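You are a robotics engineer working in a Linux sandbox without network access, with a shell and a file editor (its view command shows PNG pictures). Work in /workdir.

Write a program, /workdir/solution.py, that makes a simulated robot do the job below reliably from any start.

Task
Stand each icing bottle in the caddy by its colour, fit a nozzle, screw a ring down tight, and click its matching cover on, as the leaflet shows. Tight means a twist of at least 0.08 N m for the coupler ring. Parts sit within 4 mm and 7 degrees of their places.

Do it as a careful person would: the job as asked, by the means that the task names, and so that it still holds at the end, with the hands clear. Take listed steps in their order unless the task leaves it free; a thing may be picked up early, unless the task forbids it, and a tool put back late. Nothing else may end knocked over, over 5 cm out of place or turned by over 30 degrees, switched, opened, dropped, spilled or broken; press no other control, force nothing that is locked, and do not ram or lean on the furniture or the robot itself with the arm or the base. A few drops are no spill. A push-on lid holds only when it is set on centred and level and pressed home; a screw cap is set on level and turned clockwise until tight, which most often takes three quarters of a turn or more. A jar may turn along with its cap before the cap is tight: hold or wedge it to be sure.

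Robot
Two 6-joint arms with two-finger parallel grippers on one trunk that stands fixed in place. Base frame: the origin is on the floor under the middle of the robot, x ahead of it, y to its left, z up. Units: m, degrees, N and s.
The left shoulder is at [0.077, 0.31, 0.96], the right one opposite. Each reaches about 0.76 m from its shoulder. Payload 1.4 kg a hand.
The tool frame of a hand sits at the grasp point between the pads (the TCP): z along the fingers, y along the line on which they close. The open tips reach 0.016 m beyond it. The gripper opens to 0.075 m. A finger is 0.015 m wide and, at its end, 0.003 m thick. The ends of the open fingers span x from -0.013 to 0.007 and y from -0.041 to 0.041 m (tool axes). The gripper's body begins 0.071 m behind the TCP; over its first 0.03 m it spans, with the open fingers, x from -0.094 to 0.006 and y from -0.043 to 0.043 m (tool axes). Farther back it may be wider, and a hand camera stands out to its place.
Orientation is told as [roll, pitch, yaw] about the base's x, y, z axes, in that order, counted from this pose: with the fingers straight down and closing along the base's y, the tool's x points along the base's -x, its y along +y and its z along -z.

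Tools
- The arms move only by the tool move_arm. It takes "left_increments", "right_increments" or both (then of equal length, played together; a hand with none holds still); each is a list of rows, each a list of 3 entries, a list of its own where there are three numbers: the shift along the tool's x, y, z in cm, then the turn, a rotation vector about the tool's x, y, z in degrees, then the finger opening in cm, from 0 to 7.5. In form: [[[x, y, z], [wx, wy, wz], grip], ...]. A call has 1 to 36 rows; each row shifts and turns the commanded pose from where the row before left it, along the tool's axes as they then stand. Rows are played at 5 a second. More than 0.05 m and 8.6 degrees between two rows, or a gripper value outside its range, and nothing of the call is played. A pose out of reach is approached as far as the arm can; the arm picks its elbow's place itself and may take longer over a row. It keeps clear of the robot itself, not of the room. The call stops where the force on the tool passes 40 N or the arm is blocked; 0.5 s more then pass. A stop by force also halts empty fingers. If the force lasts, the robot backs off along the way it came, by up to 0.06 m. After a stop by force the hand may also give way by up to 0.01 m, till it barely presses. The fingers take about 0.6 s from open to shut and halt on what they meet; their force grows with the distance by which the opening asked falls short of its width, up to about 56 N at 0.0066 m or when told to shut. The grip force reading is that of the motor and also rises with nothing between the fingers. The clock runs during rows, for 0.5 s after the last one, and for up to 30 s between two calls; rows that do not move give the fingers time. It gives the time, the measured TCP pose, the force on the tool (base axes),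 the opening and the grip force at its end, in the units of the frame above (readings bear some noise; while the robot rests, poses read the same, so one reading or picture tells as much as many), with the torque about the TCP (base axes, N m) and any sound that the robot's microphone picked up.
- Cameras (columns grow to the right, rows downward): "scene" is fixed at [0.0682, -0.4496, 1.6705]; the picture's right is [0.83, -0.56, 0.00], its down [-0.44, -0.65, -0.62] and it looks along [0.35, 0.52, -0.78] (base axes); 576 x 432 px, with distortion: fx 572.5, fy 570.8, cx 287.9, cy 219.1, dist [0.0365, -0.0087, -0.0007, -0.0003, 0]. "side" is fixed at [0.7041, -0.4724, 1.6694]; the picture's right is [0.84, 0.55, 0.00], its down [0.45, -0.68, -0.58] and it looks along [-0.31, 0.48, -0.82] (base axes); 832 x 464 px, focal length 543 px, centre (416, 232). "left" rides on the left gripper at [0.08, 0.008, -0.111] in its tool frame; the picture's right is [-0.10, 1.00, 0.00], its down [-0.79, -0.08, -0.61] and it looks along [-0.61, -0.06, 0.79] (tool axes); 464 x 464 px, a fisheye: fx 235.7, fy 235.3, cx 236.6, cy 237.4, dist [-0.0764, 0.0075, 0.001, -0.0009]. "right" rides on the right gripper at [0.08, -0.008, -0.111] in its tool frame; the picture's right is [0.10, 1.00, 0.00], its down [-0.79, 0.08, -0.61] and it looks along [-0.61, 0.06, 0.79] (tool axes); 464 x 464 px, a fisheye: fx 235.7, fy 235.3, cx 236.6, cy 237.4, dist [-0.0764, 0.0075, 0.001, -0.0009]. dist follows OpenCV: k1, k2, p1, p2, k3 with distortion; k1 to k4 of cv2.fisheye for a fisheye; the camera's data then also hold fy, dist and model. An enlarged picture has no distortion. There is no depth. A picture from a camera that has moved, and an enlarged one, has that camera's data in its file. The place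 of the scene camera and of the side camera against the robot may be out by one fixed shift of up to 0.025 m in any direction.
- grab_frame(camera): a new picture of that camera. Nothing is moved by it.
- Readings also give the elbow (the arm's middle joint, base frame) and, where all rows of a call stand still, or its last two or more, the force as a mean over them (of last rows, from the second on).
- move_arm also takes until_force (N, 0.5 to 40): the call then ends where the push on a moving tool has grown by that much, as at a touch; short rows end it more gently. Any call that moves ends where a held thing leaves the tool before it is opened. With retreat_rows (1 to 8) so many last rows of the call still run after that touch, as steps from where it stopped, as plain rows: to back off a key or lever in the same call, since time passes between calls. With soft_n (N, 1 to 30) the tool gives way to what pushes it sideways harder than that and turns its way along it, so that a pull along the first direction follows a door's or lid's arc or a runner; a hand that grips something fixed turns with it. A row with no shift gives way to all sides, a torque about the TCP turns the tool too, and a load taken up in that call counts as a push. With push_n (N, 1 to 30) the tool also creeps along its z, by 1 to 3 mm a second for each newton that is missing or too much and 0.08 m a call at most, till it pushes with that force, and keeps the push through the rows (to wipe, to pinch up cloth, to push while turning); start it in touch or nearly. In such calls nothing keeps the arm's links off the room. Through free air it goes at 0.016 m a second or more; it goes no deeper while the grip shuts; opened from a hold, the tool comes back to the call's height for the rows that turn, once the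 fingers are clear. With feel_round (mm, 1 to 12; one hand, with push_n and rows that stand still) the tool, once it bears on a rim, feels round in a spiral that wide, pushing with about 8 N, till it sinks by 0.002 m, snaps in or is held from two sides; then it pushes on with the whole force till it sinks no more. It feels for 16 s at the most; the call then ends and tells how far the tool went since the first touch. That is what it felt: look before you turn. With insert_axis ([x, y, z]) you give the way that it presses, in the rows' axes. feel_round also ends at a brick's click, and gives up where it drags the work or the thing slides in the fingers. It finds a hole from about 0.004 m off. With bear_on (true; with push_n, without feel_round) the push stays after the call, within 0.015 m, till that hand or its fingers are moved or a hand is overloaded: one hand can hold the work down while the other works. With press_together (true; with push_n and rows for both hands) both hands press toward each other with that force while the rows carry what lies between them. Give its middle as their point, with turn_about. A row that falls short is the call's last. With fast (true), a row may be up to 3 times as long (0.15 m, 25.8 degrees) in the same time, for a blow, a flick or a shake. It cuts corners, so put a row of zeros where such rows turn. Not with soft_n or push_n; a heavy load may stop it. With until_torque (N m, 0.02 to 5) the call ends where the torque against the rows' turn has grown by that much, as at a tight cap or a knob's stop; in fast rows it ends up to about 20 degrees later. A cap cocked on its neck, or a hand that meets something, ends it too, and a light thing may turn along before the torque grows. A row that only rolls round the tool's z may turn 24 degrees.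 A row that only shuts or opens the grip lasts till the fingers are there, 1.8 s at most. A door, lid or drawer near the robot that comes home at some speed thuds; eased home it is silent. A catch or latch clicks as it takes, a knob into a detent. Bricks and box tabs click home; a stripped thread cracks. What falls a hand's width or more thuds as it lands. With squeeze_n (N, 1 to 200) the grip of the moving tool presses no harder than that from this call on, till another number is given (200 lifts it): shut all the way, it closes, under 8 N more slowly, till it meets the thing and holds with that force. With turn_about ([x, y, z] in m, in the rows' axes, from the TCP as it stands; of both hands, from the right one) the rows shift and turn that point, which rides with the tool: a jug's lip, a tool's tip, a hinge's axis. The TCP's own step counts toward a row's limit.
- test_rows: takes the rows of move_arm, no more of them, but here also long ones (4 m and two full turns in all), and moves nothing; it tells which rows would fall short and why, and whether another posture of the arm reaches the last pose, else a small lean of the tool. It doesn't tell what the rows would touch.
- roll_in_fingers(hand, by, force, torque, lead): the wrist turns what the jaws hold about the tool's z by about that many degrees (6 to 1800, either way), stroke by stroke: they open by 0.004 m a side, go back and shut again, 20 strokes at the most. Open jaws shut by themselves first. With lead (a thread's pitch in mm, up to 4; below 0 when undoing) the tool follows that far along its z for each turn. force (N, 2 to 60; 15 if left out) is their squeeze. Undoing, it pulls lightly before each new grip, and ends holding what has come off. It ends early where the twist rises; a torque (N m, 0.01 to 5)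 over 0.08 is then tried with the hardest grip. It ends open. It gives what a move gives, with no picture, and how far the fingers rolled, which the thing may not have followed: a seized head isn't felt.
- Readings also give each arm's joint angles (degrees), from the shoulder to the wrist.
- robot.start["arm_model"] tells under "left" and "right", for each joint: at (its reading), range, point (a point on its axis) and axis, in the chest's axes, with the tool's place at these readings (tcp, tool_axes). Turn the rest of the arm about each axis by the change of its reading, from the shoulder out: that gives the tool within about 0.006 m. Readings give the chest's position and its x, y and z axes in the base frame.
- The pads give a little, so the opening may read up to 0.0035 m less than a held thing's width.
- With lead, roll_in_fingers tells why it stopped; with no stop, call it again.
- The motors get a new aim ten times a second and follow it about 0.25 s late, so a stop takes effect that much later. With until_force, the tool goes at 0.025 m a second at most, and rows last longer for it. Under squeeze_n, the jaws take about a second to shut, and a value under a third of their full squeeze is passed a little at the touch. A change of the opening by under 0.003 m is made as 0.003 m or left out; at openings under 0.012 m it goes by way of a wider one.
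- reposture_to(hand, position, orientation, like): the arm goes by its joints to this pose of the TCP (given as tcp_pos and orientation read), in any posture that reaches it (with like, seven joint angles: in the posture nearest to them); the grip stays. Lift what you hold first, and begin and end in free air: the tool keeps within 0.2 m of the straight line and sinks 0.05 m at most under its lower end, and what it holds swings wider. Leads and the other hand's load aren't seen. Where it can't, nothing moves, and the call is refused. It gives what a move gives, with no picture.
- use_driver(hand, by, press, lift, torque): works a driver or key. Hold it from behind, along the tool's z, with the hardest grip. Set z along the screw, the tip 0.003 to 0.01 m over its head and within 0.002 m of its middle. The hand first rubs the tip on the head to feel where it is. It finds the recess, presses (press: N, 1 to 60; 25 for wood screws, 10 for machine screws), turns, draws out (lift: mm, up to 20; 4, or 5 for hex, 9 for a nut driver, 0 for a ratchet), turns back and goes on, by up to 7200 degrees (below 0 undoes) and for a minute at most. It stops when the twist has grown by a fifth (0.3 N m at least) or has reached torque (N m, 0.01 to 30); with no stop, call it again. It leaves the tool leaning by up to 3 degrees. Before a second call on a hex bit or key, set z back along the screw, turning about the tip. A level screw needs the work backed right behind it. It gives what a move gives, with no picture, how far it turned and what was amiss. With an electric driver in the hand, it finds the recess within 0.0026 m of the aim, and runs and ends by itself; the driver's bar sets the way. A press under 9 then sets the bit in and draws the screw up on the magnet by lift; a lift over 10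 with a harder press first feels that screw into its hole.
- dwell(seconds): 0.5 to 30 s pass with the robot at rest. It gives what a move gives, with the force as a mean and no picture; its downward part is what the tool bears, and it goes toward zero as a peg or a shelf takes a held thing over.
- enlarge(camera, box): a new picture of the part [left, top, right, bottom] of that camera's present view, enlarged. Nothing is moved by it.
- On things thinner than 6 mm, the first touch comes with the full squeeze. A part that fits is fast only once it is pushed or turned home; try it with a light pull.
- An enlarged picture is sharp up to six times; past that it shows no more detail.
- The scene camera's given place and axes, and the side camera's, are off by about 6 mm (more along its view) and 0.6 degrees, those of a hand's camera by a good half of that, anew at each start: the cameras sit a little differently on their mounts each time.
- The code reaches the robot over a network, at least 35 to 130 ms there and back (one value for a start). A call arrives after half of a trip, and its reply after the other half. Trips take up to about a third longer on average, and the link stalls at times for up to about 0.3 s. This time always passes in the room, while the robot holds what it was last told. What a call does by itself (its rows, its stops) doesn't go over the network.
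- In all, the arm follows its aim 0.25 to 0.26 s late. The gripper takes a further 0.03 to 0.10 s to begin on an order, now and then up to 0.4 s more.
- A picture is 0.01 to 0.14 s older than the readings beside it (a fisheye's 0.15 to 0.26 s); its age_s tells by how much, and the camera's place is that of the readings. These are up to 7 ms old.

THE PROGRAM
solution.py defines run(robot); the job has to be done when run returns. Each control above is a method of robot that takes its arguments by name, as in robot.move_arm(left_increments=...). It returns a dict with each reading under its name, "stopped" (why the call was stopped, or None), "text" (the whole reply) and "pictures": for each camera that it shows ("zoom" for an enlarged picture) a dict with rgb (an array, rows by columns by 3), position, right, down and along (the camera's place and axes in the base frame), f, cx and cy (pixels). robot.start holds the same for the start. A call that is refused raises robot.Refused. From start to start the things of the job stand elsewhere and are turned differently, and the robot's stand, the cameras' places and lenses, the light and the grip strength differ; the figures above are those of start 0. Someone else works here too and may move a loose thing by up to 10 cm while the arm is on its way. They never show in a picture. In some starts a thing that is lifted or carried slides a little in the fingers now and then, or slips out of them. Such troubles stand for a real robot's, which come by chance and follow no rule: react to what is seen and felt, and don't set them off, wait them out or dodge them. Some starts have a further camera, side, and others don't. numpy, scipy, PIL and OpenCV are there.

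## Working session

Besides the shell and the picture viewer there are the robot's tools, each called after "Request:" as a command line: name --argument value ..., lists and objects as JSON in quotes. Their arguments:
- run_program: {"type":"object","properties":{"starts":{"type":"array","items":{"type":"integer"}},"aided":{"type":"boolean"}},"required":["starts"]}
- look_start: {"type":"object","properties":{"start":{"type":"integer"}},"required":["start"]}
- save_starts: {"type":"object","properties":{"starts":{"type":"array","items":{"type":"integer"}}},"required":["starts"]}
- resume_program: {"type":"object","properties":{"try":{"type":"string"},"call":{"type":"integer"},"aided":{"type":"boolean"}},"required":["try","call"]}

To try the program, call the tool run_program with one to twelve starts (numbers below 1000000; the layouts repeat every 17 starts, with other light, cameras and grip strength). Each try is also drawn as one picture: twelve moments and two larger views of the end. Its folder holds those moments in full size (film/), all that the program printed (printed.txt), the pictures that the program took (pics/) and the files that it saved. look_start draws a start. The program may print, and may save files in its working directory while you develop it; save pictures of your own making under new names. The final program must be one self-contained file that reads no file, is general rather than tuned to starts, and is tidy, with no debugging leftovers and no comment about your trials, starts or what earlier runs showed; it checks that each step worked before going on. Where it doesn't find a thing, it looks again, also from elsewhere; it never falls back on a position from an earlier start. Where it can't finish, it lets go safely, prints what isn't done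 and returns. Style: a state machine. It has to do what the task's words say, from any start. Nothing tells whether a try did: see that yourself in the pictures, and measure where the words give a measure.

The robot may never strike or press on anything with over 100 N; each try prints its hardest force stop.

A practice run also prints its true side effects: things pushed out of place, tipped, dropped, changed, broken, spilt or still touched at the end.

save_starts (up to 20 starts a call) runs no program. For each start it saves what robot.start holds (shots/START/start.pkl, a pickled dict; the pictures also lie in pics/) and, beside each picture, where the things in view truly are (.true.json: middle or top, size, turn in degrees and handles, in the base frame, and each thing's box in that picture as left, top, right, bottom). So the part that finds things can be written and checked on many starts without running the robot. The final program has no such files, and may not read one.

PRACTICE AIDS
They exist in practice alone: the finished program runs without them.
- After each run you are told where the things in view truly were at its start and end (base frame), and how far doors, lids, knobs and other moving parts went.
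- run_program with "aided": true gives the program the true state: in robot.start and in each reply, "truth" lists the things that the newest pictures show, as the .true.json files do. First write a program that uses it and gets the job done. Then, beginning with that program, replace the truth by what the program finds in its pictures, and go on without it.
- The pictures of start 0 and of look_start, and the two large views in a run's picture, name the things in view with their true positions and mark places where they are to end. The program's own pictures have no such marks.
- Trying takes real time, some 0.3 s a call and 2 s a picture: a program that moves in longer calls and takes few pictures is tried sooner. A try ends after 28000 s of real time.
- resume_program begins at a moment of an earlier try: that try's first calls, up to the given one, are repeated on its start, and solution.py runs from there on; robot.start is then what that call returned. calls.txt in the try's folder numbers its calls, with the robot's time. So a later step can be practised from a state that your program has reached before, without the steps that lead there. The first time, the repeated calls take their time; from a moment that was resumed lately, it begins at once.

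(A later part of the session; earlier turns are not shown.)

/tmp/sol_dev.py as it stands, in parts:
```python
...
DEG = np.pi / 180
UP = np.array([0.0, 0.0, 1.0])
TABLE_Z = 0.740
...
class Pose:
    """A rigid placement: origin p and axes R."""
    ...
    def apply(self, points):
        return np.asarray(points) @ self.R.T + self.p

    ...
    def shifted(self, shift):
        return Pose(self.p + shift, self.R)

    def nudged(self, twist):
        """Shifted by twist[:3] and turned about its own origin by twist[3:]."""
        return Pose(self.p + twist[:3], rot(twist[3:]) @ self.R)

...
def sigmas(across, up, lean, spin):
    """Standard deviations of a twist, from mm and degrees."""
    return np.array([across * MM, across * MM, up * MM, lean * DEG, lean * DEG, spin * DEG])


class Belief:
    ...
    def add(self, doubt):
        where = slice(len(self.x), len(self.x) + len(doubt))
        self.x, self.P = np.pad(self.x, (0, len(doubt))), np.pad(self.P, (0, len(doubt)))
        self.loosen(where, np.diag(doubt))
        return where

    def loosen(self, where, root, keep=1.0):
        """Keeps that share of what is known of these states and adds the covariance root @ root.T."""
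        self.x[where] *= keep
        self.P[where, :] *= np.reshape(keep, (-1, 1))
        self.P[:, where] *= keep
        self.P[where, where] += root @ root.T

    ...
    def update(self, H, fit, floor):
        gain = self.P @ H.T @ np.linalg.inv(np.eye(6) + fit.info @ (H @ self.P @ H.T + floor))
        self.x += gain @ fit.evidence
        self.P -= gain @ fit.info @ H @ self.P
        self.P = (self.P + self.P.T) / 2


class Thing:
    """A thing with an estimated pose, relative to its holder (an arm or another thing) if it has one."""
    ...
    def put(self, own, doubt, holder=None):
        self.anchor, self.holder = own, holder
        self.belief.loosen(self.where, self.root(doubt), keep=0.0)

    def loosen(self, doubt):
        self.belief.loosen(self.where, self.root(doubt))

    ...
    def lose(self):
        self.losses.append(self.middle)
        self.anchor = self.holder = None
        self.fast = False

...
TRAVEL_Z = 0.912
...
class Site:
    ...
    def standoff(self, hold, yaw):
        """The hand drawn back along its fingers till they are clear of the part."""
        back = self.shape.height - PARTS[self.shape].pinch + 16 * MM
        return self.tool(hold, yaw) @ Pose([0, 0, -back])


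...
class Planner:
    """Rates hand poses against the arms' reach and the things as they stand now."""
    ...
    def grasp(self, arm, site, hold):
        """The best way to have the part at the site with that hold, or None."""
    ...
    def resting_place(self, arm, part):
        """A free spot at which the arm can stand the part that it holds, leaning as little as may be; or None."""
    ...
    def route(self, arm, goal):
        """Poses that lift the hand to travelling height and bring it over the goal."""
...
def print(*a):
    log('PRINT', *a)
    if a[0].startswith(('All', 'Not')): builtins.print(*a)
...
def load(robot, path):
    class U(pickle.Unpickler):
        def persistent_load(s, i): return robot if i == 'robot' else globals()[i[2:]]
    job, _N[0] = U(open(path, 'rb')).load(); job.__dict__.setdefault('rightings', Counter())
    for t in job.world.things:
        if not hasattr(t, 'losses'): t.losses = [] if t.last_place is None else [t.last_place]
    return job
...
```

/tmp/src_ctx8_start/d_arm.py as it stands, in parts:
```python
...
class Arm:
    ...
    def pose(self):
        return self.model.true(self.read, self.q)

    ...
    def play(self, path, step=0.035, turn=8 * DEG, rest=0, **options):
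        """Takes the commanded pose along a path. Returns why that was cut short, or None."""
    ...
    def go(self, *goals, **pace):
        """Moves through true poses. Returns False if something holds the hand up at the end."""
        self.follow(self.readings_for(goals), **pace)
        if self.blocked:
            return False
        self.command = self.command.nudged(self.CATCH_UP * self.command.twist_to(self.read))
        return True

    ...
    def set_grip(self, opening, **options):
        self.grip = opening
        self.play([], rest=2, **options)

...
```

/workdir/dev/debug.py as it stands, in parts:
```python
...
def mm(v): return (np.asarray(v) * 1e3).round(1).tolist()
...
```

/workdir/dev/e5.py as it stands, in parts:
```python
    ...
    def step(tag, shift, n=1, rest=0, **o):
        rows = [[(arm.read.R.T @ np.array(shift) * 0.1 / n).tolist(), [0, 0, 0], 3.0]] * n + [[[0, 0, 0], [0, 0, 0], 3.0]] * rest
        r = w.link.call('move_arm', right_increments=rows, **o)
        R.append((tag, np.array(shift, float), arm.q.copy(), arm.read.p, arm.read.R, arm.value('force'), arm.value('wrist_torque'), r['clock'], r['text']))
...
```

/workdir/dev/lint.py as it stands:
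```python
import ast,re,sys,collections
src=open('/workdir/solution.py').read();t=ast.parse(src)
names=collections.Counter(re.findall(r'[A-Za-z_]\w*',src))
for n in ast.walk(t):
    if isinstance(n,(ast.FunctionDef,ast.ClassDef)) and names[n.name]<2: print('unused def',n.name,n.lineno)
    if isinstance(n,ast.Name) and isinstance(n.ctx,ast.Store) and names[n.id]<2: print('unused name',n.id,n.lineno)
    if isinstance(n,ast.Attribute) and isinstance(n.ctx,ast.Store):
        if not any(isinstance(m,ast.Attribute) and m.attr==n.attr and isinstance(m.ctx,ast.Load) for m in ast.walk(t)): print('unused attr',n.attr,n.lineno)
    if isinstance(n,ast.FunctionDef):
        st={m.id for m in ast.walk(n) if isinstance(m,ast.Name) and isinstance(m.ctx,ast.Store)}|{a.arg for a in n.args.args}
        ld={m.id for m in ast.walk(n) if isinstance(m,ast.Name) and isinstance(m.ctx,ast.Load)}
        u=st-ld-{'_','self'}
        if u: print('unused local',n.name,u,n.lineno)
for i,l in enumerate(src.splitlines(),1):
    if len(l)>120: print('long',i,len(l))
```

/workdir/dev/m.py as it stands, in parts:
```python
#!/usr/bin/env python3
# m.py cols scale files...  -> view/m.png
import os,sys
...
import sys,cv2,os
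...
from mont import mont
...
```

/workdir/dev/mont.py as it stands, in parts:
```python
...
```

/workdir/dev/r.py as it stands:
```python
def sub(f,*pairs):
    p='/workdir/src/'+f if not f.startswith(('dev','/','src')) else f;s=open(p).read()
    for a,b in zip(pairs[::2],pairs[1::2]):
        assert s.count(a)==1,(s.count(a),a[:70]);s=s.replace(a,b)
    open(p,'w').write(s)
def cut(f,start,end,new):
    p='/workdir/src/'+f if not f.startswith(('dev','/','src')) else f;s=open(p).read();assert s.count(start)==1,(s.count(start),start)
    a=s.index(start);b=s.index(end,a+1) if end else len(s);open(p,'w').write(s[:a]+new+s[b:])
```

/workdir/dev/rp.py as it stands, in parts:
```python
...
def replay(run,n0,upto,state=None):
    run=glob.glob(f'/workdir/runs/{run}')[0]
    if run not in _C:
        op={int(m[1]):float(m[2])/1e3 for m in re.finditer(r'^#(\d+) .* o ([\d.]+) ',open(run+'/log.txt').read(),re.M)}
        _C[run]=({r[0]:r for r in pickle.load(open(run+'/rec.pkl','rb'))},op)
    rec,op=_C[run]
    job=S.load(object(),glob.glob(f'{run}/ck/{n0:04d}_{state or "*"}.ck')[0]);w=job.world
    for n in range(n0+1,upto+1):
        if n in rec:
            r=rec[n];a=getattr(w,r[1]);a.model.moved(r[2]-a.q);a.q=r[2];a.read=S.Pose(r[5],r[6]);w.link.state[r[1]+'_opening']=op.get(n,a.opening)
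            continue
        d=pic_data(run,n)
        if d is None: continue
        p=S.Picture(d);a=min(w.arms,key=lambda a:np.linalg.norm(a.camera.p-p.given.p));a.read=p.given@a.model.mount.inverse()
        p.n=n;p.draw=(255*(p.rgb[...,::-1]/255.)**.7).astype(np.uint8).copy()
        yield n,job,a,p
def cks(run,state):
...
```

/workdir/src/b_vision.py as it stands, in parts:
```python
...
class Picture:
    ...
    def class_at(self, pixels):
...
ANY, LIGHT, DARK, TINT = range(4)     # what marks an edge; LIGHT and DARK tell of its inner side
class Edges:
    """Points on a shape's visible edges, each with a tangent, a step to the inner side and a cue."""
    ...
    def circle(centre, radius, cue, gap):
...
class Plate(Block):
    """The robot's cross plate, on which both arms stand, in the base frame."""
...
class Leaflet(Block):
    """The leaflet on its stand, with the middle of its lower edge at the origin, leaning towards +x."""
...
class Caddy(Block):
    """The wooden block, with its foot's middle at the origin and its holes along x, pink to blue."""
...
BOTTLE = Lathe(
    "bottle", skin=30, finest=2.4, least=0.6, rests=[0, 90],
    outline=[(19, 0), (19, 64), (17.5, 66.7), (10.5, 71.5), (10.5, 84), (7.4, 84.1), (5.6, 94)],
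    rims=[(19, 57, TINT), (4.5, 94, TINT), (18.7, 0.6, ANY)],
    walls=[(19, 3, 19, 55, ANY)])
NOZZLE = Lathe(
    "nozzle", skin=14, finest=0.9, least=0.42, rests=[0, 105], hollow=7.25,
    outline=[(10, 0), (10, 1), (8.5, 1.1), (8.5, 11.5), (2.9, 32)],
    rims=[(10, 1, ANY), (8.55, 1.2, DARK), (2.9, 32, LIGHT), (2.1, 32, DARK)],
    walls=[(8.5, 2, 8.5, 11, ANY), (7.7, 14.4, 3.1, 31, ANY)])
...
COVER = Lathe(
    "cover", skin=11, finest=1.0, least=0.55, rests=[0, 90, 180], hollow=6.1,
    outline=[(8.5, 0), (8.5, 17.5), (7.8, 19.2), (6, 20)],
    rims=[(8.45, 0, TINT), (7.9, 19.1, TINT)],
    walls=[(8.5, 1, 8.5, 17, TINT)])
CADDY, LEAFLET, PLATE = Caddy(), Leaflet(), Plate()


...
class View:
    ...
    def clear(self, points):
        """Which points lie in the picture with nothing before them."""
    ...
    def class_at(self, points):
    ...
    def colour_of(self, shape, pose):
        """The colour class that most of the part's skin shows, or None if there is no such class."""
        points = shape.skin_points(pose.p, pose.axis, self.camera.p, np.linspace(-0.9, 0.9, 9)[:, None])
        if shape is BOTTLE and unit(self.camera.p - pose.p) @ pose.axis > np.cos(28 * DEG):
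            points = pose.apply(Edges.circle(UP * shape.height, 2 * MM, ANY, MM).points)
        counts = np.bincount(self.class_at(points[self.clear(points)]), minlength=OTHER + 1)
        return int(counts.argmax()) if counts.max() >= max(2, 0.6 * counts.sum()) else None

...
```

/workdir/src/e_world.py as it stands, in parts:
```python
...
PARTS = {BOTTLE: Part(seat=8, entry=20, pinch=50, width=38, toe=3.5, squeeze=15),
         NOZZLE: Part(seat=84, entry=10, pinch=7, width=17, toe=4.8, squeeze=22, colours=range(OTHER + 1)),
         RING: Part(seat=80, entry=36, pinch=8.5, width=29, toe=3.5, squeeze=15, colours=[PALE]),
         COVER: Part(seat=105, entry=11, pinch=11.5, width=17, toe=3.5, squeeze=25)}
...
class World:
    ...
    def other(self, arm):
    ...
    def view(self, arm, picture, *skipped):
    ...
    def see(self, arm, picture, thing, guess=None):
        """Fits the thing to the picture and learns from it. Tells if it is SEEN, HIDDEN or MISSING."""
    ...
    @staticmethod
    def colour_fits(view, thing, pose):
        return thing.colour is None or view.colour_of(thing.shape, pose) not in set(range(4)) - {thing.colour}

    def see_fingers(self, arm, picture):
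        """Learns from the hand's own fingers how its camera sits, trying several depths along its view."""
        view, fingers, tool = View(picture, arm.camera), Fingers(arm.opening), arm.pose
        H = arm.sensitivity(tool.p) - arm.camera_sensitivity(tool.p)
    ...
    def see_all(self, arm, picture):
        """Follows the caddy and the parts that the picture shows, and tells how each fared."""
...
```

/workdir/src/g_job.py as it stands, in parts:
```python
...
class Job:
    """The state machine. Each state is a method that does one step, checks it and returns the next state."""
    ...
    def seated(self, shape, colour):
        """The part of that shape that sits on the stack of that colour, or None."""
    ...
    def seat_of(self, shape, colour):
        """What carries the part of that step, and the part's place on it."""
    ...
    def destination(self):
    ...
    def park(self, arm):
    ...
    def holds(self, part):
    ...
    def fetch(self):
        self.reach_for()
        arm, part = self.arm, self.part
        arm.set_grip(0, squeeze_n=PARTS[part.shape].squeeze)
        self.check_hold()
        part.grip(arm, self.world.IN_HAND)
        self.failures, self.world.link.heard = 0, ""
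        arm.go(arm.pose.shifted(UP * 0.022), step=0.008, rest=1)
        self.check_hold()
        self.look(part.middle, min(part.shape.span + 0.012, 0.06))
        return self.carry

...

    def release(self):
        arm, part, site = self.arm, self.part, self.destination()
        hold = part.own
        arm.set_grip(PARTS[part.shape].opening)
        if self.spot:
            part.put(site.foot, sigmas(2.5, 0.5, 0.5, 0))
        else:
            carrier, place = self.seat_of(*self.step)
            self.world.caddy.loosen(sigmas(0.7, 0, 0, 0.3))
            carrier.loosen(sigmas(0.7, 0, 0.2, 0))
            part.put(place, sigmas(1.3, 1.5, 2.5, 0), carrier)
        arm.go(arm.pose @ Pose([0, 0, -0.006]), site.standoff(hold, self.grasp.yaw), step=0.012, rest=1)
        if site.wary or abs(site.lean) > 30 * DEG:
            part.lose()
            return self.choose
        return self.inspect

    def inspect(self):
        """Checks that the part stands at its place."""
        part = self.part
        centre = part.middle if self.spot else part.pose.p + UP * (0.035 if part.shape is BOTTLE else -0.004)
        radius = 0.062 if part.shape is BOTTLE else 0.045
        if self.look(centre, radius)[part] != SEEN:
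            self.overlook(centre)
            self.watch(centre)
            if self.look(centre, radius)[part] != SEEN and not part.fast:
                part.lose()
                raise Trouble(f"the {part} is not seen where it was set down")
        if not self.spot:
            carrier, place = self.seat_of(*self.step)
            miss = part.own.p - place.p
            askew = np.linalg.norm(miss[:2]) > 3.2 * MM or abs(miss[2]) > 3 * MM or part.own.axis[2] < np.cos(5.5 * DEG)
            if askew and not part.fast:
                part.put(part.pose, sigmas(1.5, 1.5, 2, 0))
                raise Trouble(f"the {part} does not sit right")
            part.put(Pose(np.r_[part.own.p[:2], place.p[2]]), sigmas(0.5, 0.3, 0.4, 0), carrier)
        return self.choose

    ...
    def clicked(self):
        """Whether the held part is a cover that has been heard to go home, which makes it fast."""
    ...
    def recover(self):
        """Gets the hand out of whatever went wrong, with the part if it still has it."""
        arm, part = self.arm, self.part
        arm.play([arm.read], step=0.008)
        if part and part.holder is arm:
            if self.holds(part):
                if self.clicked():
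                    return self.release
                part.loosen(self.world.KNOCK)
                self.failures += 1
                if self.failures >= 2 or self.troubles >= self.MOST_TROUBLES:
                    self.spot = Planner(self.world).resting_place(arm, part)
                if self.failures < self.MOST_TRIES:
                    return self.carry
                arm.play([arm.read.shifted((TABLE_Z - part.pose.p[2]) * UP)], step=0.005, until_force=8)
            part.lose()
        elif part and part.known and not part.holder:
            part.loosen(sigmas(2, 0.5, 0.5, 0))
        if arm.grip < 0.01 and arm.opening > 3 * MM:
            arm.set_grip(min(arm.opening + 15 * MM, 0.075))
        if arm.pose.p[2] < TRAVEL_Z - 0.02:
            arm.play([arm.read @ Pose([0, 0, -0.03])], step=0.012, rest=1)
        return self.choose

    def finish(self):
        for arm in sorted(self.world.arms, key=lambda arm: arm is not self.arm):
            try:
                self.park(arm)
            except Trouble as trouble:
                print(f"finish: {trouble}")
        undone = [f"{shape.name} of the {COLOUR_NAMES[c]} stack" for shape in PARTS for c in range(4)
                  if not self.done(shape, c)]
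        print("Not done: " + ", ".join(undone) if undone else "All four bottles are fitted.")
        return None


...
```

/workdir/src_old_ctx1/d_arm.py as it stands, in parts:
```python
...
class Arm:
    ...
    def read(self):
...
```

```bash
cd /workdir && python3 - <<'EOF'
import sys; sys.path.insert(0,'dev')
from r import *
cut('g_job.py','''    def release(self):''','''    def inspect(self):''','''    def seat(self):
        """Takes the part to be at its place, which it may have nudged."""
        carrier, place = self.seat_of(*self.step)
        self.world.caddy.loosen(sigmas(0.7, 0, 0, 0.3))
        carrier.loosen(sigmas(0.7, 0, 0.2, 0))
        self.part.put(place, sigmas(1.3, 1.5, 2.5, 0), carrier)

    def release(self):
        arm, part, site = self.arm, self.part, self.destination()
        hold = part.own
        arm.set_grip(PARTS[part.shape].opening)
        if self.spot:
            part.put(site.foot, sigmas(2.5, 0.5, 0.5, 0))
        else:
            self.seat()
        arm.go(arm.pose @ Pose([0, 0, -0.006]), site.standoff(hold, self.grasp.yaw), step=0.012, rest=1)
        if site.wary or abs(site.lean) > 30 * DEG:
            part.lose()
            return self.choose
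        return self.inspect

''')
sub('g_job.py','''            if askew and not part.fast:''','''            if (askew or part.shape is COVER) and not part.fast:''')
cut('g_job.py','''        arm, part = self.arm, self.part
        arm.play([arm.read], step=0.008)''','''    def finish(self):''','''        arm, part, then = self.arm, self.part, self.choose
        arm.play([arm.read], step=0.008)
        if part and part.holder is arm:
            if self.holds(part):
                if self.clicked():
                    return self.release
                part.loosen(self.world.KNOCK)
                self.failures += 1
                if self.failures >= 2 or self.troubles >= self.MOST_TROUBLES:
                    self.spot = Planner(self.world).resting_place(arm, part)
                if self.failures < self.MOST_TRIES:
                    return self.carry
                arm.play([arm.read.shifted((TABLE_Z - part.pose.p[2]) * UP)], step=0.005, until_force=8)
            if self.over_seat():
                self.seat()
                then = self.inspect
            else:
                part.lose()
        elif part and part.known and not part.holder:
            part.loosen(sigmas(2, 0.5, 0.5, 0))
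        if arm.grip < 0.01:
            arm.set_grip(PARTS[part.shape].opening if part else 0.03)
        if arm.pose.p[2] < TRAVEL_Z - 0.02:
            arm.play([arm.read @ Pose([0, 0, -0.03])], step=0.012, rest=1)
        return then

    def over_seat(self):
        """Whether the part was last known to be right over its place, where it may then have dropped."""
        if self.spot or not self.world.caddy.known:
            return False
        return np.linalg.norm((self.part.pose.p - self.destination().foot.p)[:2]) < 0.01

''')
EOF
sed -n '/def set_grip/,/^$/p;/def go/,/^$/p;/def follow/,/^$/p' src/d_arm.py; grep -n "grip" src/d_arm.py
```

```text
    def follow(self, path, **pace):
        """Takes the commanded pose along a path that has to be run to its end."""
        stop = self.play(path, **pace)
        if stop:
            raise Trouble(f"the {self.side} arm stopped: {stop}")

    def go(self, *goals, **pace):
        """Moves through true poses. Returns False if something holds the hand up at the end."""
        self.follow(self.readings_for(goals), **pace)
        if self.blocked:
            return False
        self.command = self.command.nudged(self.CATCH_UP * self.command.twist_to(self.read))
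        return True

    def set_grip(self, opening, **options):
        self.grip = opening
        self.play([], rest=2, **options)

47:        self.grip = min(self.opening, 0.075)
124:                             (here.R.T @ twist[3:] / count / DEG).tolist(), self.grip * 100])
130:        rows = self.rows(path, step, turn) + [[[0, 0, 0], [0, 0, 0], self.grip * 100]] * rest
170:    def set_grip(self, opening, **options):
171:        self.grip = opening
```

```bash
cd /workdir && python3 - <<'EOF'
import sys; sys.path.insert(0,'dev')
from r import *
sub('g_job.py','''        if arm.grip < 0.01:
            arm.set_grip(PARTS[part.shape].opening if part else 0.03)''','''        if arm.grip < 0.01 and arm.opening > 3 * MM:
            arm.set_grip(min(arm.opening + 15 * MM, 0.075))''')
EOF
cat > dev/bare.py <<'EOF'
# would a part be "seen" at a seat where it is not?  pictures of the inspect step of the stage before
from rp import *
import copy
MM=S.MM
for r in sys.argv[1:]:
    log=open(glob.glob(f'/workdir/runs/{r}')[0]+'/log.txt').read()
    res=[]
    for a in cks(r,'lower'):
        for n,job,arm,pic in replay(r,a,a+6,'lower'):
            if not hasattr(job.part,'losses'): break
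            w=job.world;part=job.part;x,P=w.belief.x.copy(),w.belief.P.copy();an,ho=part.anchor,part.holder
            ghost=S.Thing.__new__(S.Thing);ghost.__dict__.update(part.__dict__);ghost.where=w.belief.add(np.zeros(6))
            c,pl=job.seat_of(*job.step);w.see_all(arm,pic);ghost.put(pl,S.sigmas(1.3,1.5,2.5,0),c)
            x,P=w.belief.x.copy(),w.belief.P.copy()
            del S._FITS[:];o=w.see(arm,pic,ghost);q=max([f.quality for _,f in S._FITS if f],default=0);sh=max([f.share for _,f in S._FITS if f],default=0)
            w.belief.x,w.belief.P=x,P
            res.append((part.shape.name,o,round(float(q),2),round(float(sh),2),n))
    for k in ('bottle','nozzle','ring','cover'):
        z=[x for x in res if x[0]==k];print(r,k,len(z),'SEEN:',[x[2:] for x in z if x[1]=='seen'],'max',max([x[2] for x in z],default=0),flush=True)
EOF
ls runs | grep -E "^02[67]" | tr '\n' ' '; cd dev; (timeout 560 python3 bare.py $(ls ../runs | grep -E "^027" | head -2) > /tmp/f1.txt 2>&1 & timeout 560 python3 bare.py $(ls ../runs | grep -E "^026" | head -2) > /tmp/f2.txt 2>&1; wait); cat /tmp/f1.txt /tmp/f2.txt | cut -c1-250
```

```text
026_start117 026_start118 026_start119 026_start120 026_start121 026_start122 026_start123 026_start124 027_start120 027_start123 027_start125 027_start126 027_start127 027_start128 027_start129 027_start130 027_start131 027_start132 027_start133 027_start137 027_start120 bottle 8 SEEN: [] max 0.24
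027_start120 nozzle 8 SEEN: [(0.38, 0.59, 295), (0.48, 0.5, 296), (0.37, 0.58, 344), (0.54, 0.49, 345), (0.41, 0.57, 393), (0.42, 0.5, 394)] max 0.54
027_start120 ring 8 SEEN: [] max 0.43
027_start120 cover 8 SEEN: [] max 0.38
027_start123 bottle 8 SEEN: [] max 0.21
027_start123 nozzle 8 SEEN: [(0.41, 0.57, 249), (0.41, 0.5, 250), (0.53, 0.5, 300), (0.4, 0.58, 349)] max 0.56
027_start123 ring 10 SEEN: [] max 0.39
027_start123 cover 8 SEEN: [] max 0.3
026_start117 bottle 8 SEEN: [] max 0.1
026_start117 nozzle 8 SEEN: [(0.5, 0.58, 247), (0.51, 0.65, 298), (0.53, 0.25, 350), (0.43, 0.58, 402)] max 0.53
026_start117 ring 8 SEEN: [] max 0.43
026_start117 cover 8 SEEN: [] max 0.27
026_start118 bottle 8 SEEN: [] max 0.19
026_start118 nozzle 8 SEEN: [(0.4, 0.56, 298), (0.4, 0.57, 299), (0.4, 0.56, 348), (0.5, 0.34, 349)] max 0.5
026_start118 ring 10 SEEN: [] max 0.41
026_start118 cover 8 SEEN: [] max 0.37
```

```bash
cd /workdir && cat > dev/tip.py <<'EOF'
from rp import *
MM=S.MM
for r in sys.argv[1:]:
    res={0:[],1:[]}
    log=open(glob.glob(f'/workdir/runs/{r}')[0]+'/log.txt').read()
    L=cks(r,'lower');C=cks(r,'choose')
    for a in L:
        job=S.load(object(),glob.glob(f'/workdir/runs/{r}/ck/{a:04d}_lower.ck')[0])
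        if job.part.shape not in (S.NOZZLE,S.RING): continue
        b=min(c for c in C if c>a) if job.part.shape is S.NOZZLE else a+6
        for n,job,arm,pic in replay(r,a,b,'lower'):
            w=job.world;bt=job.seated(S.BOTTLE,job.step[1]);on=job.part.shape is S.RING or n>b-3
            if not on and n>a+6: continue
            if n>b-3 and job.part.shape is S.NOZZLE:
                job.part.put(job.seat_of(*job.step)[1],S.sigmas(1.3,1.5,2.5,0),bt)
            w.see_all(arm,pic)
            nz=job.seated(S.NOZZLE,job.step[1]);v=w.view(arm,pic,bt,nz)
            pts=bt.pose.apply(S.Edges.circle(S.UP*S.BOTTLE.height,2*MM,0,MM).points);c=v.clear(pts)
            if c.mean()>.5: res[int(on)].append((round(float((v.class_at(pts[c])==bt.colour).mean()),2),bt.colour))
    print(r,'bare',sorted(res[0])[:6],len(res[0]),'fitted',sorted(res[1])[::-1][:6],len(res[1]),flush=True)
EOF
cd dev; (timeout 560 python3 tip.py $(ls ../runs | grep -E "^027" | head -6) > /tmp/f1.txt 2>&1 & timeout 560 python3 tip.py $(ls ../runs | grep -E "^027" | tail -6) > /tmp/f2.txt 2>&1; wait); cat /tmp/f1.txt /tmp/f2.txt | tr -d ' ' | cut -c1-200
```

```text
027_start120bare[(0.56,0),(0.56,3),(0.62,1),(1.0,0),(1.0,1),(1.0,2)]8fitted[(0.0,3),(0.0,3),(0.0,3),(0.0,3),(0.0,2),(0.0,2)]16
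027_start123bare[(0.25,3),(0.44,1),(0.5,2),(0.94,0),(1.0,0),(1.0,1)]8fitted[(0.0,3),(0.0,3),(0.0,3),(0.0,3),(0.0,2),(0.0,2)]18
027_start125bare[(0.0,1),(0.5,0),(0.5,3),(0.56,2),(0.62,0),(0.69,1)]8fitted[(0.0,3),(0.0,3),(0.0,3),(0.0,3),(0.0,2),(0.0,2)]16
027_start126bare[(0.44,1),(0.56,3),(0.75,2),(0.89,0),(1.0,1),(1.0,2)]7fitted[(0.0,3),(0.0,3),(0.0,3),(0.0,3),(0.0,2),(0.0,2)]16
027_start127bare[(0.5,1),(0.5,2),(0.62,3),(1.0,0),(1.0,0),(1.0,1)]8fitted[(0.0,3),(0.0,3),(0.0,3),(0.0,3),(0.0,2),(0.0,2)]16
027_start128bare[(0.38,1),(0.5,3),(0.56,0),(0.62,2),(1.0,0),(1.0,1)]8fitted[(0.0,3),(0.0,3),(0.0,3),(0.0,3),(0.0,2),(0.0,2)]16
027_start129bare[(0.31,2),(0.44,3),(0.56,0),(0.75,1),(1.0,0),(1.0,1)]8fitted[(0.0,3),(0.0,3),(0.0,3),(0.0,3),(0.0,2),(0.0,2)]16
027_start130bare[(0.38,1),(0.5,3),(0.69,0),(1.0,0),(1.0,2),(1.0,2)]7fitted[(0.0,3),(0.0,3),(0.0,3),(0.0,3),(0.0,2),(0.0,2)]16
027_start131bare[(0.38,1),(0.5,1),(0.81,2),(1.0,0),(1.0,0),(1.0,3)]6fitted[(0.0,3),(0.0,3),(0.0,3),(0.0,3),(0.0,2),(0.0,2)]18
027_start132bare[(0.56,3),(0.94,1),(0.94,2),(1.0,0),(1.0,2),(1.0,3)]6fitted[(0.0,3),(0.0,3),(0.0,3),(0.0,2),(0.0,2),(0.0,2)]15
027_start133bare[(0.5,1),(0.56,2),(0.81,3),(0.81,3),(1.0,0),(1.0,0)]8fitted[(0.0,3),(0.0,3),(0.0,3),(0.0,3),(0.0,2),(0.0,2)]18
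027_start137bare[(0.44,1),(0.5,2),(0.88,3),(1.0,0),(1.0,0),(1.0,1)]7fitted[(0.0,3),(0.0,3),(0.0,3),(0.0,3),(0.0,2),(0.0,2)]16
```

```bash
cd /workdir && python3 - <<'EOF'
import sys; sys.path.insert(0,'dev')
from r import *
sub('e_world.py','''    def colour_fits(view, thing, pose):
''','''    def colour_fits(view, thing, pose):
        """Whether the thing shows no other part's colour; a nozzle on a bottle has to hide the icing in its tip."""
        if thing.shape is NOZZLE and isinstance(thing.holder, Thing):
            tip = thing.holder.pose.apply(BOTTLE_TIP)
            return (view.clear(tip + UP * 3 * MM) & (view.class_at(tip) == thing.holder.colour)).mean() < 0.3
''')
sub('b_vision.py','''            points = pose.apply(Edges.circle(UP * shape.height, 2 * MM, ANY, MM).points)
''','''            points = pose.apply(BOTTLE_TIP)
''','''CADDY, LEAFLET, PLATE = Caddy(), Leaflet(), Plate()
''','''BOTTLE_TIP = Edges.circle(UP * BOTTLE.height, 2 * MM, ANY, MM).points
CADDY, LEAFLET, PLATE = Caddy(), Leaflet(), Plate()
''')
EOF
cat > dev/x7.py <<'EOF'


# dev only: the real job, with the fingers let go for a moment during some carries
_PLAN = {}
def _plan(job):
    if not _PLAN:
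        rng = _PLAN['rng'] = np.random.default_rng(int(abs(job.world.caddy.pose.p[0]) * 1e6) % 10000)
        for shape in PARTS:
            _PLAN[shape] = [int(rng.integers(1, 5)), 'travel' if rng.random() < .7 else 'lower', int(rng.integers(1, 3))] if shape.name in DROP_SHAPES else [99, '', 0]
        log('PLAN', {k.name: v for k, v in _PLAN.items() if k != 'rng'})
    return _PLAN
def _slip(job):
    arm = job.arm; log('DROP', job.part, mm(job.part.pose.p))
    arm.set_grip(arm.opening + 9 * MM); arm.set_grip(0)
_fetch7 = Job.fetch
def fetch(self):
    out = _fetch7(self); _plan(self)[self.part.shape][0] -= 1; return out
Job.fetch = fetch
def _due(job, phase):
    p = job.part
    return p and p.in_hand and _plan(job)[p.shape][0] == 0 and _PLAN[p.shape][1] == phase
_travel7 = Job.travel
def travel(self, arm, goal):
    if _due(self, 'travel'):
        _PLAN[self.part.shape][0] = -1
        self.park(self.world.other(arm)); self.parked.discard(arm); self.arm, self.spotter = arm, None
        poses = Planner(self.world).route(arm, goal); k = int(_PLAN['rng'].integers(1, len(poses)))
        arm.go(*poses[:k]); _slip(self); arm.go(*poses[k:], rest=1); return
    _travel7(self, arm, goal)
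Job.travel = travel
_look7 = Job.look
def look(self, point, radius, *needed):
    out = _look7(self, point, radius, *needed)
    if needed and _due(self, 'lower') and needed[0] is self.part:
        _PLAN[self.part.shape][2] -= 1
        if _PLAN[self.part.shape][2] == 0: _PLAN[self.part.shape][0] = -1; _slip(self)
    return out
Job.look = look
DROP_SHAPES = ('bottle', 'nozzle', 'ring', 'cover')
def STOP(job, name): return name == 'search' and time.time() - _T0 > 5400
EOF
python3 dev/build.py && python3 dev/lint.py; python3 dev/build.py dev/debug.py dev/x7.py
```

```text
2239 lines
unused def __matmul__ 88
unused local edges {'eye'} 433
unused local edges {'eye'} 460
unused local edges {'eye'} 488
unused def __str__ 830
2382 lines
```

Request:
run_program --starts '[140,141,142,143]' --aided true

```text
start 140: the program ran to its end; ended at 4272 s after 2284 calls; force stops 0; side effects: none; picture: runs/033_start140/film.png
truly, at the start (base frame, m): bottle caddy middle [0.513, -0.008, 0.754], turned -85.0 degrees; pink icing bottle middle [0.509, 0.334, 0.787], turned 8.0 degrees; piping nozzle middle [0.321, -0.206, 0.76], turned -92.0 degrees; yellow icing bottle middle [0.514, 0.191, 0.787], turned 64.0 degrees; piping nozzle middle [0.372, -0.207, 0.76], turned -92.0 degrees; green icing bottle middle [0.383, 0.212, 0.787], turned 92.0 degrees; piping nozzle middle [0.423, -0.209, 0.76], turned -92.0 degrees; blue icing bottle middle [0.535, 0.258, 0.787], turned 146.0 degrees; piping nozzle middle [0.474, -0.21, 0.76], turned -92.0 degrees; coupler ring middle [0.319, -0.256, 0.752], turned -92.0 degrees; pink nozzle cover middle [0.42, -0.309, 0.754], turned -92.0 degrees; coupler ring middle [0.37, -0.257, 0.752], turned -92.0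 degrees; yellow nozzle cover middle [0.318, -0.306, 0.754], turned -92.0 degrees; coupler ring middle [0.421, -0.259, 0.752], turned -92.0 degrees; green nozzle cover middle [0.471, -0.31, 0.754], turned -92.0 degrees; coupler ring middle [0.472, -0.26, 0.752], turned -92.0 degrees
truly, at the end (base frame, m): bottle caddy middle [0.514, -0.007, 0.754], turned -85.0 degrees; pink icing bottle middle [0.506, 0.093, 0.795], turned -68.0 degrees; piping nozzle middle [0.515, -0.041, 0.848], turned -124.0 degrees; yellow icing bottle middle [0.572, 0.046, 0.759], turned -4.0 degrees; piping nozzle middle [0.507, 0.093, 0.848], turned -99.0 degrees; green icing bottle middle [0.515, -0.041, 0.795], turned 25.0 degrees; piping nozzle middle [0.521, -0.106, 0.848], turned -122.0 degrees; blue icing bottle middle [0.52, -0.106, 0.795], turned 92.0 degrees; piping nozzle middle [0.388, -0.069, 0.747], turned -73.0 degrees; coupler ring middle [0.319, -0.256, 0.752], turned -92.0 degrees; pink nozzle cover middle [0.507, 0.093, 0.863], turned -49.0 degrees; coupler ring middle [0.515, -0.041, 0.83], turned 65.0 degrees; yellow nozzle cover middle [0.318, -0.306, 0.754], turned -92.0 degrees; coupler ring middle [0.52, -0.106, 0.83], turned 55.0 degrees; green nozzle cover middle [0.515, -0.041, 0.863], turned -60.0 degrees; coupler ring middle [0.506, 0.093, 0.83], turned 79.0 degrees

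start 141: the program ran to its end; ended at 4663 s after 1307 calls; force stops 0; side effects: none; picture: runs/033_start141/film.png
truly, at the start (base frame, m): bottle caddy middle [0.527, 0.159, 0.754], turned -94.0 degrees; pink icing bottle middle [0.483, 0.458, 0.787], turned -160.0 degrees; piping nozzle middle [0.397, -0.031, 0.76], turned -97.0 degrees; yellow icing bottle middle [0.525, 0.378, 0.787], turned -109.0 degrees; piping nozzle middle [0.448, -0.037, 0.76], turned -97.0 degrees; green icing bottle middle [0.38, 0.138, 0.787], turned 165.0 degrees; piping nozzle middle [0.498, -0.043, 0.76], turned -97.0 degrees; blue icing bottle middle [0.694, 0.395, 0.787], turned -10.0 degrees; piping nozzle middle [0.549, -0.048, 0.76], turned -97.0 degrees; coupler ring middle [0.391, -0.081, 0.752], turned -97.0 degrees; pink nozzle cover middle [0.487, -0.142, 0.754], turned -97.0 degrees; coupler ring middle [0.442, -0.086, 0.752], turned -97.0 degrees; yellow nozzle cover middle [0.386, -0.13, 0.754], turned -97.0 degrees; coupler ring middle [0.493, -0.092, 0.752], turned -97.0 degrees; green nozzle cover middle [0.538, -0.148, 0.754], turned -97.0 degrees; coupler ring middle [0.543, -0.098, 0.752], turned -97.0 degrees
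truly, at the end (base frame, m): bottle caddy middle [0.526, 0.159, 0.754], turned -93.0 degrees; pink icing bottle middle [0.532, 0.258, 0.795], turned 175.0 degrees; piping nozzle middle [0.496, 0.1, 0.775], turned 73.0 degrees; yellow icing bottle middle [0.528, 0.192, 0.795], turned -131.0 degrees; piping nozzle middle [0.524, 0.126, 0.848], turned -76.0 degrees; green icing bottle middle [0.524, 0.126, 0.795], turned 172.0 degrees; piping nozzle middle [0.528, 0.192, 0.848], turned -72.0 degrees; blue icing bottle middle [0.522, 0.06, 0.795], turned -46.0 degrees; piping nozzle middle [0.532, 0.258, 0.848], turned -65.0 degrees; coupler ring middle [0.391, -0.081, 0.752], turned -97.0 degrees; pink nozzle cover middle [0.487, -0.142, 0.754], turned -97.0 degrees; coupler ring middle [0.442, -0.086, 0.752], turned -97.0 degrees; yellow nozzle cover middle [0.386, -0.13, 0.754], turned -97.0 degrees; coupler ring middle [0.493, -0.092, 0.752], turned -97.0 degrees; green nozzle cover middle [0.537, -0.148, 0.754], turned -97.0 degrees; coupler ring middle [0.548, -0.133, 0.759], turned 162.0 degrees

start 142: the program ran to its end; ended at 2534 s after 1903 calls; force stops 0; side effects: none; picture: runs/033_start142/film.png
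truly, at the start (base frame, m): bottle caddy middle [0.612, -0.049, 0.754], turned -85.0 degrees; pink icing bottle middle [0.445, 0.135, 0.787], turned -55.0 degrees; piping nozzle middle [0.413, -0.244, 0.76], turned -92.0 degrees; yellow icing bottle middle [0.515, 0.173, 0.787], turned 25.0 degrees; piping nozzle middle [0.464, -0.246, 0.76], turned -92.0 degrees; green icing bottle middle [0.419, -0.028, 0.787], turned -94.0 degrees; piping nozzle middle [0.515, -0.248, 0.76], turned -92.0 degrees; blue icing bottle middle [0.622, 0.228, 0.787], turned -109.0 degrees; piping nozzle middle [0.566, -0.25, 0.76], turned -92.0 degrees; coupler ring middle [0.411, -0.294, 0.752], turned -92.0 degrees; pink nozzle cover middle [0.511, -0.348, 0.754], turned -92.0 degrees; coupler ring middle [0.462, -0.296, 0.752], turned -92.0 degrees; yellow nozzle cover middle [0.409, -0.344, 0.754], turned -92.0 degrees; coupler ring middle [0.513, -0.298, 0.752], turned -92.0 degrees; green nozzle cover middle [0.562, -0.35, 0.754], turned -92.0 degrees; coupler ring middle [0.564, -0.3, 0.752], turned -92.0 degrees
truly, at the end (base frame, m): bottle caddy middle [0.608, -0.049, 0.754], turned -84.0 degrees; pink icing bottle middle [0.596, 0.051, 0.795], turned -74.0 degrees; piping nozzle middle [0.617, -0.149, 0.848], turned -156.0 degrees; yellow icing bottle middle [0.603, -0.017, 0.795], turned -21.0 degrees; piping nozzle middle [0.61, -0.083, 0.848], turned -101.0 degrees; green icing bottle middle [0.61, -0.083, 0.795], turned -148.0 degrees; piping nozzle middle [0.602, -0.018, 0.848], turned -83.0 degrees; blue icing bottle middle [0.617, -0.148, 0.795], turned 175.0 degrees; piping nozzle middle [0.596, 0.051, 0.848], turned -48.0 degrees; coupler ring middle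 [0.596, 0.051, 0.83], turned 68.0 degrees; pink nozzle cover middle [0.596, 0.051, 0.863], turned -53.0 degrees; coupler ring middle [0.603, -0.017, 0.83], turned 85.0 degrees; yellow nozzle cover middle [0.602, -0.018, 0.863], turned -57.0 degrees; coupler ring middle [0.617, -0.148, 0.83], turned 84.0 degrees; green nozzle cover middle [0.61, -0.083, 0.863], turned -63.0 degrees; coupler ring middle [0.61, -0.083, 0.83], turned 100.0 degrees
All four bottles are fitted.

start 143: the program ran to its end; ended at 2078 s after 1489 calls; force stops 0; side effects: none; picture: runs/033_start143/film.png
truly, at the start (base frame, m): bottle caddy middle [0.479, 0.049, 0.754], turned -83.0 degrees; pink icing bottle middle [0.454, 0.355, 0.787], turned 25.0 degrees; piping nozzle middle [0.342, -0.169, 0.76], turned -91.0 degrees; yellow icing bottle middle [0.506, 0.255, 0.787], turned 152.0 degrees; piping nozzle middle [0.393, -0.17, 0.76], turned -91.0 degrees; green icing bottle middle [0.317, 0.238, 0.787], turned 48.0 degrees; piping nozzle middle [0.444, -0.171, 0.76], turned -91.0 degrees; blue icing bottle middle [0.6, 0.379, 0.787], turned -115.0 degrees; piping nozzle middle [0.495, -0.172, 0.76], turned -91.0 degrees; coupler ring middle [0.342, -0.219, 0.752], turned -91.0 degrees; pink nozzle cover middle [0.443, -0.271, 0.754], turned -91.0 degrees; coupler ring middle [0.393, -0.22, 0.752], turned -91.0 degrees; yellow nozzle cover middle [0.341, -0.269, 0.754], turned -91.0 degrees; coupler ring middle [0.443, -0.221, 0.752], turned -91.0 degrees; green nozzle cover middle [0.494, -0.272, 0.754], turned -91.0 degrees; coupler ring middle [0.494, -0.222, 0.752], turned -91.0 degrees
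truly, at the end (base frame, m): bottle caddy middle [0.478, 0.051, 0.754], turned -83.0 degrees; pink icing bottle middle [0.465, 0.148, 0.795], turned -63.0 degrees; piping nozzle middle [0.49, -0.048, 0.848], turned 171.0 degrees; yellow icing bottle middle [0.474, 0.084, 0.795], turned 73.0 degrees; piping nozzle middle [0.481, 0.016, 0.848], turned -135.0 degrees; green icing bottle middle [0.481, 0.017, 0.795], turned -38.0 degrees; piping nozzle middle [0.474, 0.084, 0.848], turned -140.0 degrees; blue icing bottle middle [0.49, -0.048, 0.795], turned 91.0 degrees; piping nozzle middle [0.464, 0.148, 0.848], turned -114.0 degrees; coupler ring middle [0.49, -0.048, 0.83], turned -1.0 degrees; pink nozzle cover middle [0.464, 0.148, 0.863], turned -51.0 degrees; coupler ring middle [0.481, 0.017, 0.83], turned 45.0 degrees; yellow nozzle cover middle [0.474, 0.084, 0.863], turned -53.0 degrees; coupler ring middle [0.474, 0.084, 0.83], turned 61.0 degrees; green nozzle cover middle [0.481, 0.016, 0.863], turned -59.0 degrees; coupler ring middle [0.465, 0.148, 0.83], turned 67.0 degrees
All four bottles are fitted.
```

```bash
cd /workdir; for s in 140 141 142 143; do echo "--- $s"; grep -nE "^(PLAN|DROP|PRINT|CRASH|== search|== set_down)" runs/033_start$s/log.txt | cut -c1-135 | uniq -f1 | head -32; done
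```

```text
--- 140
21:== search real24 None   
64:PLAN {'bottle': [2, 'travel', 1], 'nozzle': [2, 'lower', 2], 'ring': [2, 'travel', 2], 'cover': [3, 'travel', 1]}
139:DROP yellow bottle [521.2, 77.5, 864.6]
143:PRINT carry: the yellow bottle is not between the fingers
159:PRINT inspect: the yellow bottle is not seen where it was set down
163:== search real151 None   
340:== search real598 None   
511:PRINT choose: there is no way to bring a bottle to its place
516:== search real788 None   
621:PRINT fetch: the yellow bottle is not where it was
626:== search real1021 None   
757:== search real1378 None   
777:PRINT choose: there is no way to bring a bottle to its place
781:== search real1490 None   
938:== search real1883 None   
972:PRINT choose: there is no way to bring a bottle to its place
976:== search real1949 None   
1108:== search real2288 None   
1207:== search real2607 None   
1308:PRINT choose: there is no way to bring a bottle to its place
1398:PRINT carry: things have moved where the nozzle is to go
1409:== set_down real3010 ('nozzle', 'pink') nozzle  ('SPOT', [420.0, 20.0, 740.0])
1491:DROP nozzle [513.1, -42.1, 846.2]
1501:PRINT lower: the nozzle is held up 4 mm over its place
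1522:PRINT inspect: the nozzle is not seen where it was set down
1526:== search real3132 None   
2299:DROP ring [422.1, -261.0, 859.8]
2303:PRINT carry: the ring is not between the fingers
2323:PRINT inspect: the ring is not seen where it was set down
2327:== search real4473 None   
3237:DROP blue cover [473.3, -206.1, 901.5]
3241:PRINT carry: the blue cover is not between the fingers
--- 141
21:== search real20 None   
39:== search real27 None   
108:PLAN {'bottle': [4, 'travel', 2], 'nozzle': [4, 'lower', 1], 'ring': [1, 'travel', 1], 'cover': [1, 'travel', 2]}
326:DROP blue bottle [610.7, 278.2, 862.7]
330:PRINT carry: the blue bottle is not between the fingers
353:PRINT inspect: the blue bottle is not seen where it was set down
357:== search real303 None   
921:DROP nozzle [519.5, 54.0, 860.0]
927:PRINT lower: the nozzle is not between the fingers
956:PRINT inspect: the nozzle is not seen where it was set down
960:== search real754 None   
1215:== search real1961 None   
1467:== search real3246 None   
1742:PRINT choose: there is no way to bring a nozzle to its place
1834:DROP ring [536.4, -104.3, 903.0]
1838:PRINT carry: the ring is not between the fingers
1860:PRINT inspect: the ring is not seen where it was set down
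1864:== search real4696 None   
2113:== search real6801 None   
--- 142
17:== search real27 None   
33:== search real40 None   
52:== search real52 None   
99:PLAN {'bottle': [3, 'travel', 1], 'nozzle': [4, 'travel', 1], 'ring': [4, 'travel', 2], 'cover': [4, 'travel', 1]}
252:DROP green bottle [571.2, -55.5, 863.1]
256:PRINT carry: the green bottle is not between the fingers
274:PRINT inspect: the green bottle is not seen where it was set down
278:== search real253 None   
316:== set_down real296 ('bottle', 'blue') blue bottle  ('SPOT', [420.0, 40.0, 740.0])
457:== set_down real439 ('bottle', 'green') green bottle  ('SPOT', [400.0, 380.0, 740.0])
474:== search real461 None   
502:== set_down real501 ('bottle', 'green') green bottle  ('SPOT', [400.0, 60.0, 740.0])
1021:DROP nozzle [527.3, -198.8, 900.6]
1025:PRINT carry: the nozzle is not between the fingers
1045:PRINT inspect: the nozzle is not seen where it was set down
1049:== search real925 None   
1221:PRINT fetch: the ring is not where it was
1226:== search real1095 None   
2536:DROP ring [416.3, -133.5, 904.3]
2540:PRINT carry: the ring is not between the fingers
2544:== search real3184 None   
3335:DROP blue cover [469.7, -343.4, 810.7]
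3339:PRINT carry: the blue cover is not between the fingers
3361:PRINT inspect: the blue cover is not seen where it was set down
3365:== search real4254 None   
3500:PRINT All four bottles are fitted.
--- 143
19:== search real23 None   
64:PLAN {'bottle': [1, 'lower', 2], 'nozzle': [4, 'travel', 1], 'ring': [1, 'lower', 1], 'cover': [1, 'travel', 1]}
91:DROP pink bottle [462.3, 145.3, 773.1]
95:PRINT lower: the pink bottle is held up 27 mm over its place
761:DROP nozzle [344.0, -171.9, 813.2]
765:PRINT carry: the nozzle is not between the fingers
787:PRINT inspect: the nozzle is not seen where it was set down
791:== search real664 None   
1010:DROP ring [465.6, 145.6, 876.1]
1016:PRINT lower: the ring is not between the fingers
1357:PRINT lower: the ring is held up 6 mm over its place
2433:DROP pink cover [485.4, -182.7, 900.2]
2437:PRINT carry: the pink cover is not between the fingers
2461:PRINT inspect: the pink cover is not seen where it was set down
2465:== search real2909 None   
3006:PRINT All four bottles are fitted.
```

```bash
cd /workdir; sed -n 1864,2113p runs/033_start141/log.txt | grep -E "green cover" | cut -c1-110 | head -12; grep -n "real[0-9]*" runs/033_start141/log.txt | tail -5 | cut -c1-100
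```

```text
   seel#1176 green cover q0.59/0.56 sh1.00 n0 d [-2.5, 2.8, 2.7] 0.1 own [533.1, -152.4, 743.7] lean 0.3 ERR[-
   seer#1205 green cover q0.74/0.76 sh1.00 n0 d [-1.2, -0.8, 1.7] 0.5 own [533.1, -152.4, 743.7] lean 0.3 ERR[
   seer#1237 green cover q0.62/0.76 sh1.00 n0 d [1.1, 0.2, -1.0] 0.1 own [532.9, -153.0, 743.7] lean 0.4 ERR[-
   seer#1245 green cover q0.75/0.76 sh1.00 n0 d [1.5, 1.3, -2.0] 0.7 own [532.9, -153.0, 743.7] lean 0.4 ERR[-
1861:== recover real4695 ('ring', 'pink') ring  
1863:== choose real4696 ('ring', 'pink') ring  
1864:== search real4696 None   
2112:== choose real6801 None   
2113:== search real6801 None   
```

```bash
cd /workdir && python3 dev/m.py 3 1.0 runs/033_start141/dbg/1176.jpg runs/033_start141/dbg/1205.jpg runs/033_start141/dbg/1245.jpg; ls runs/033_start141/dbg | awk -F. '$1>1170' | wc -l
```

```text
66
```

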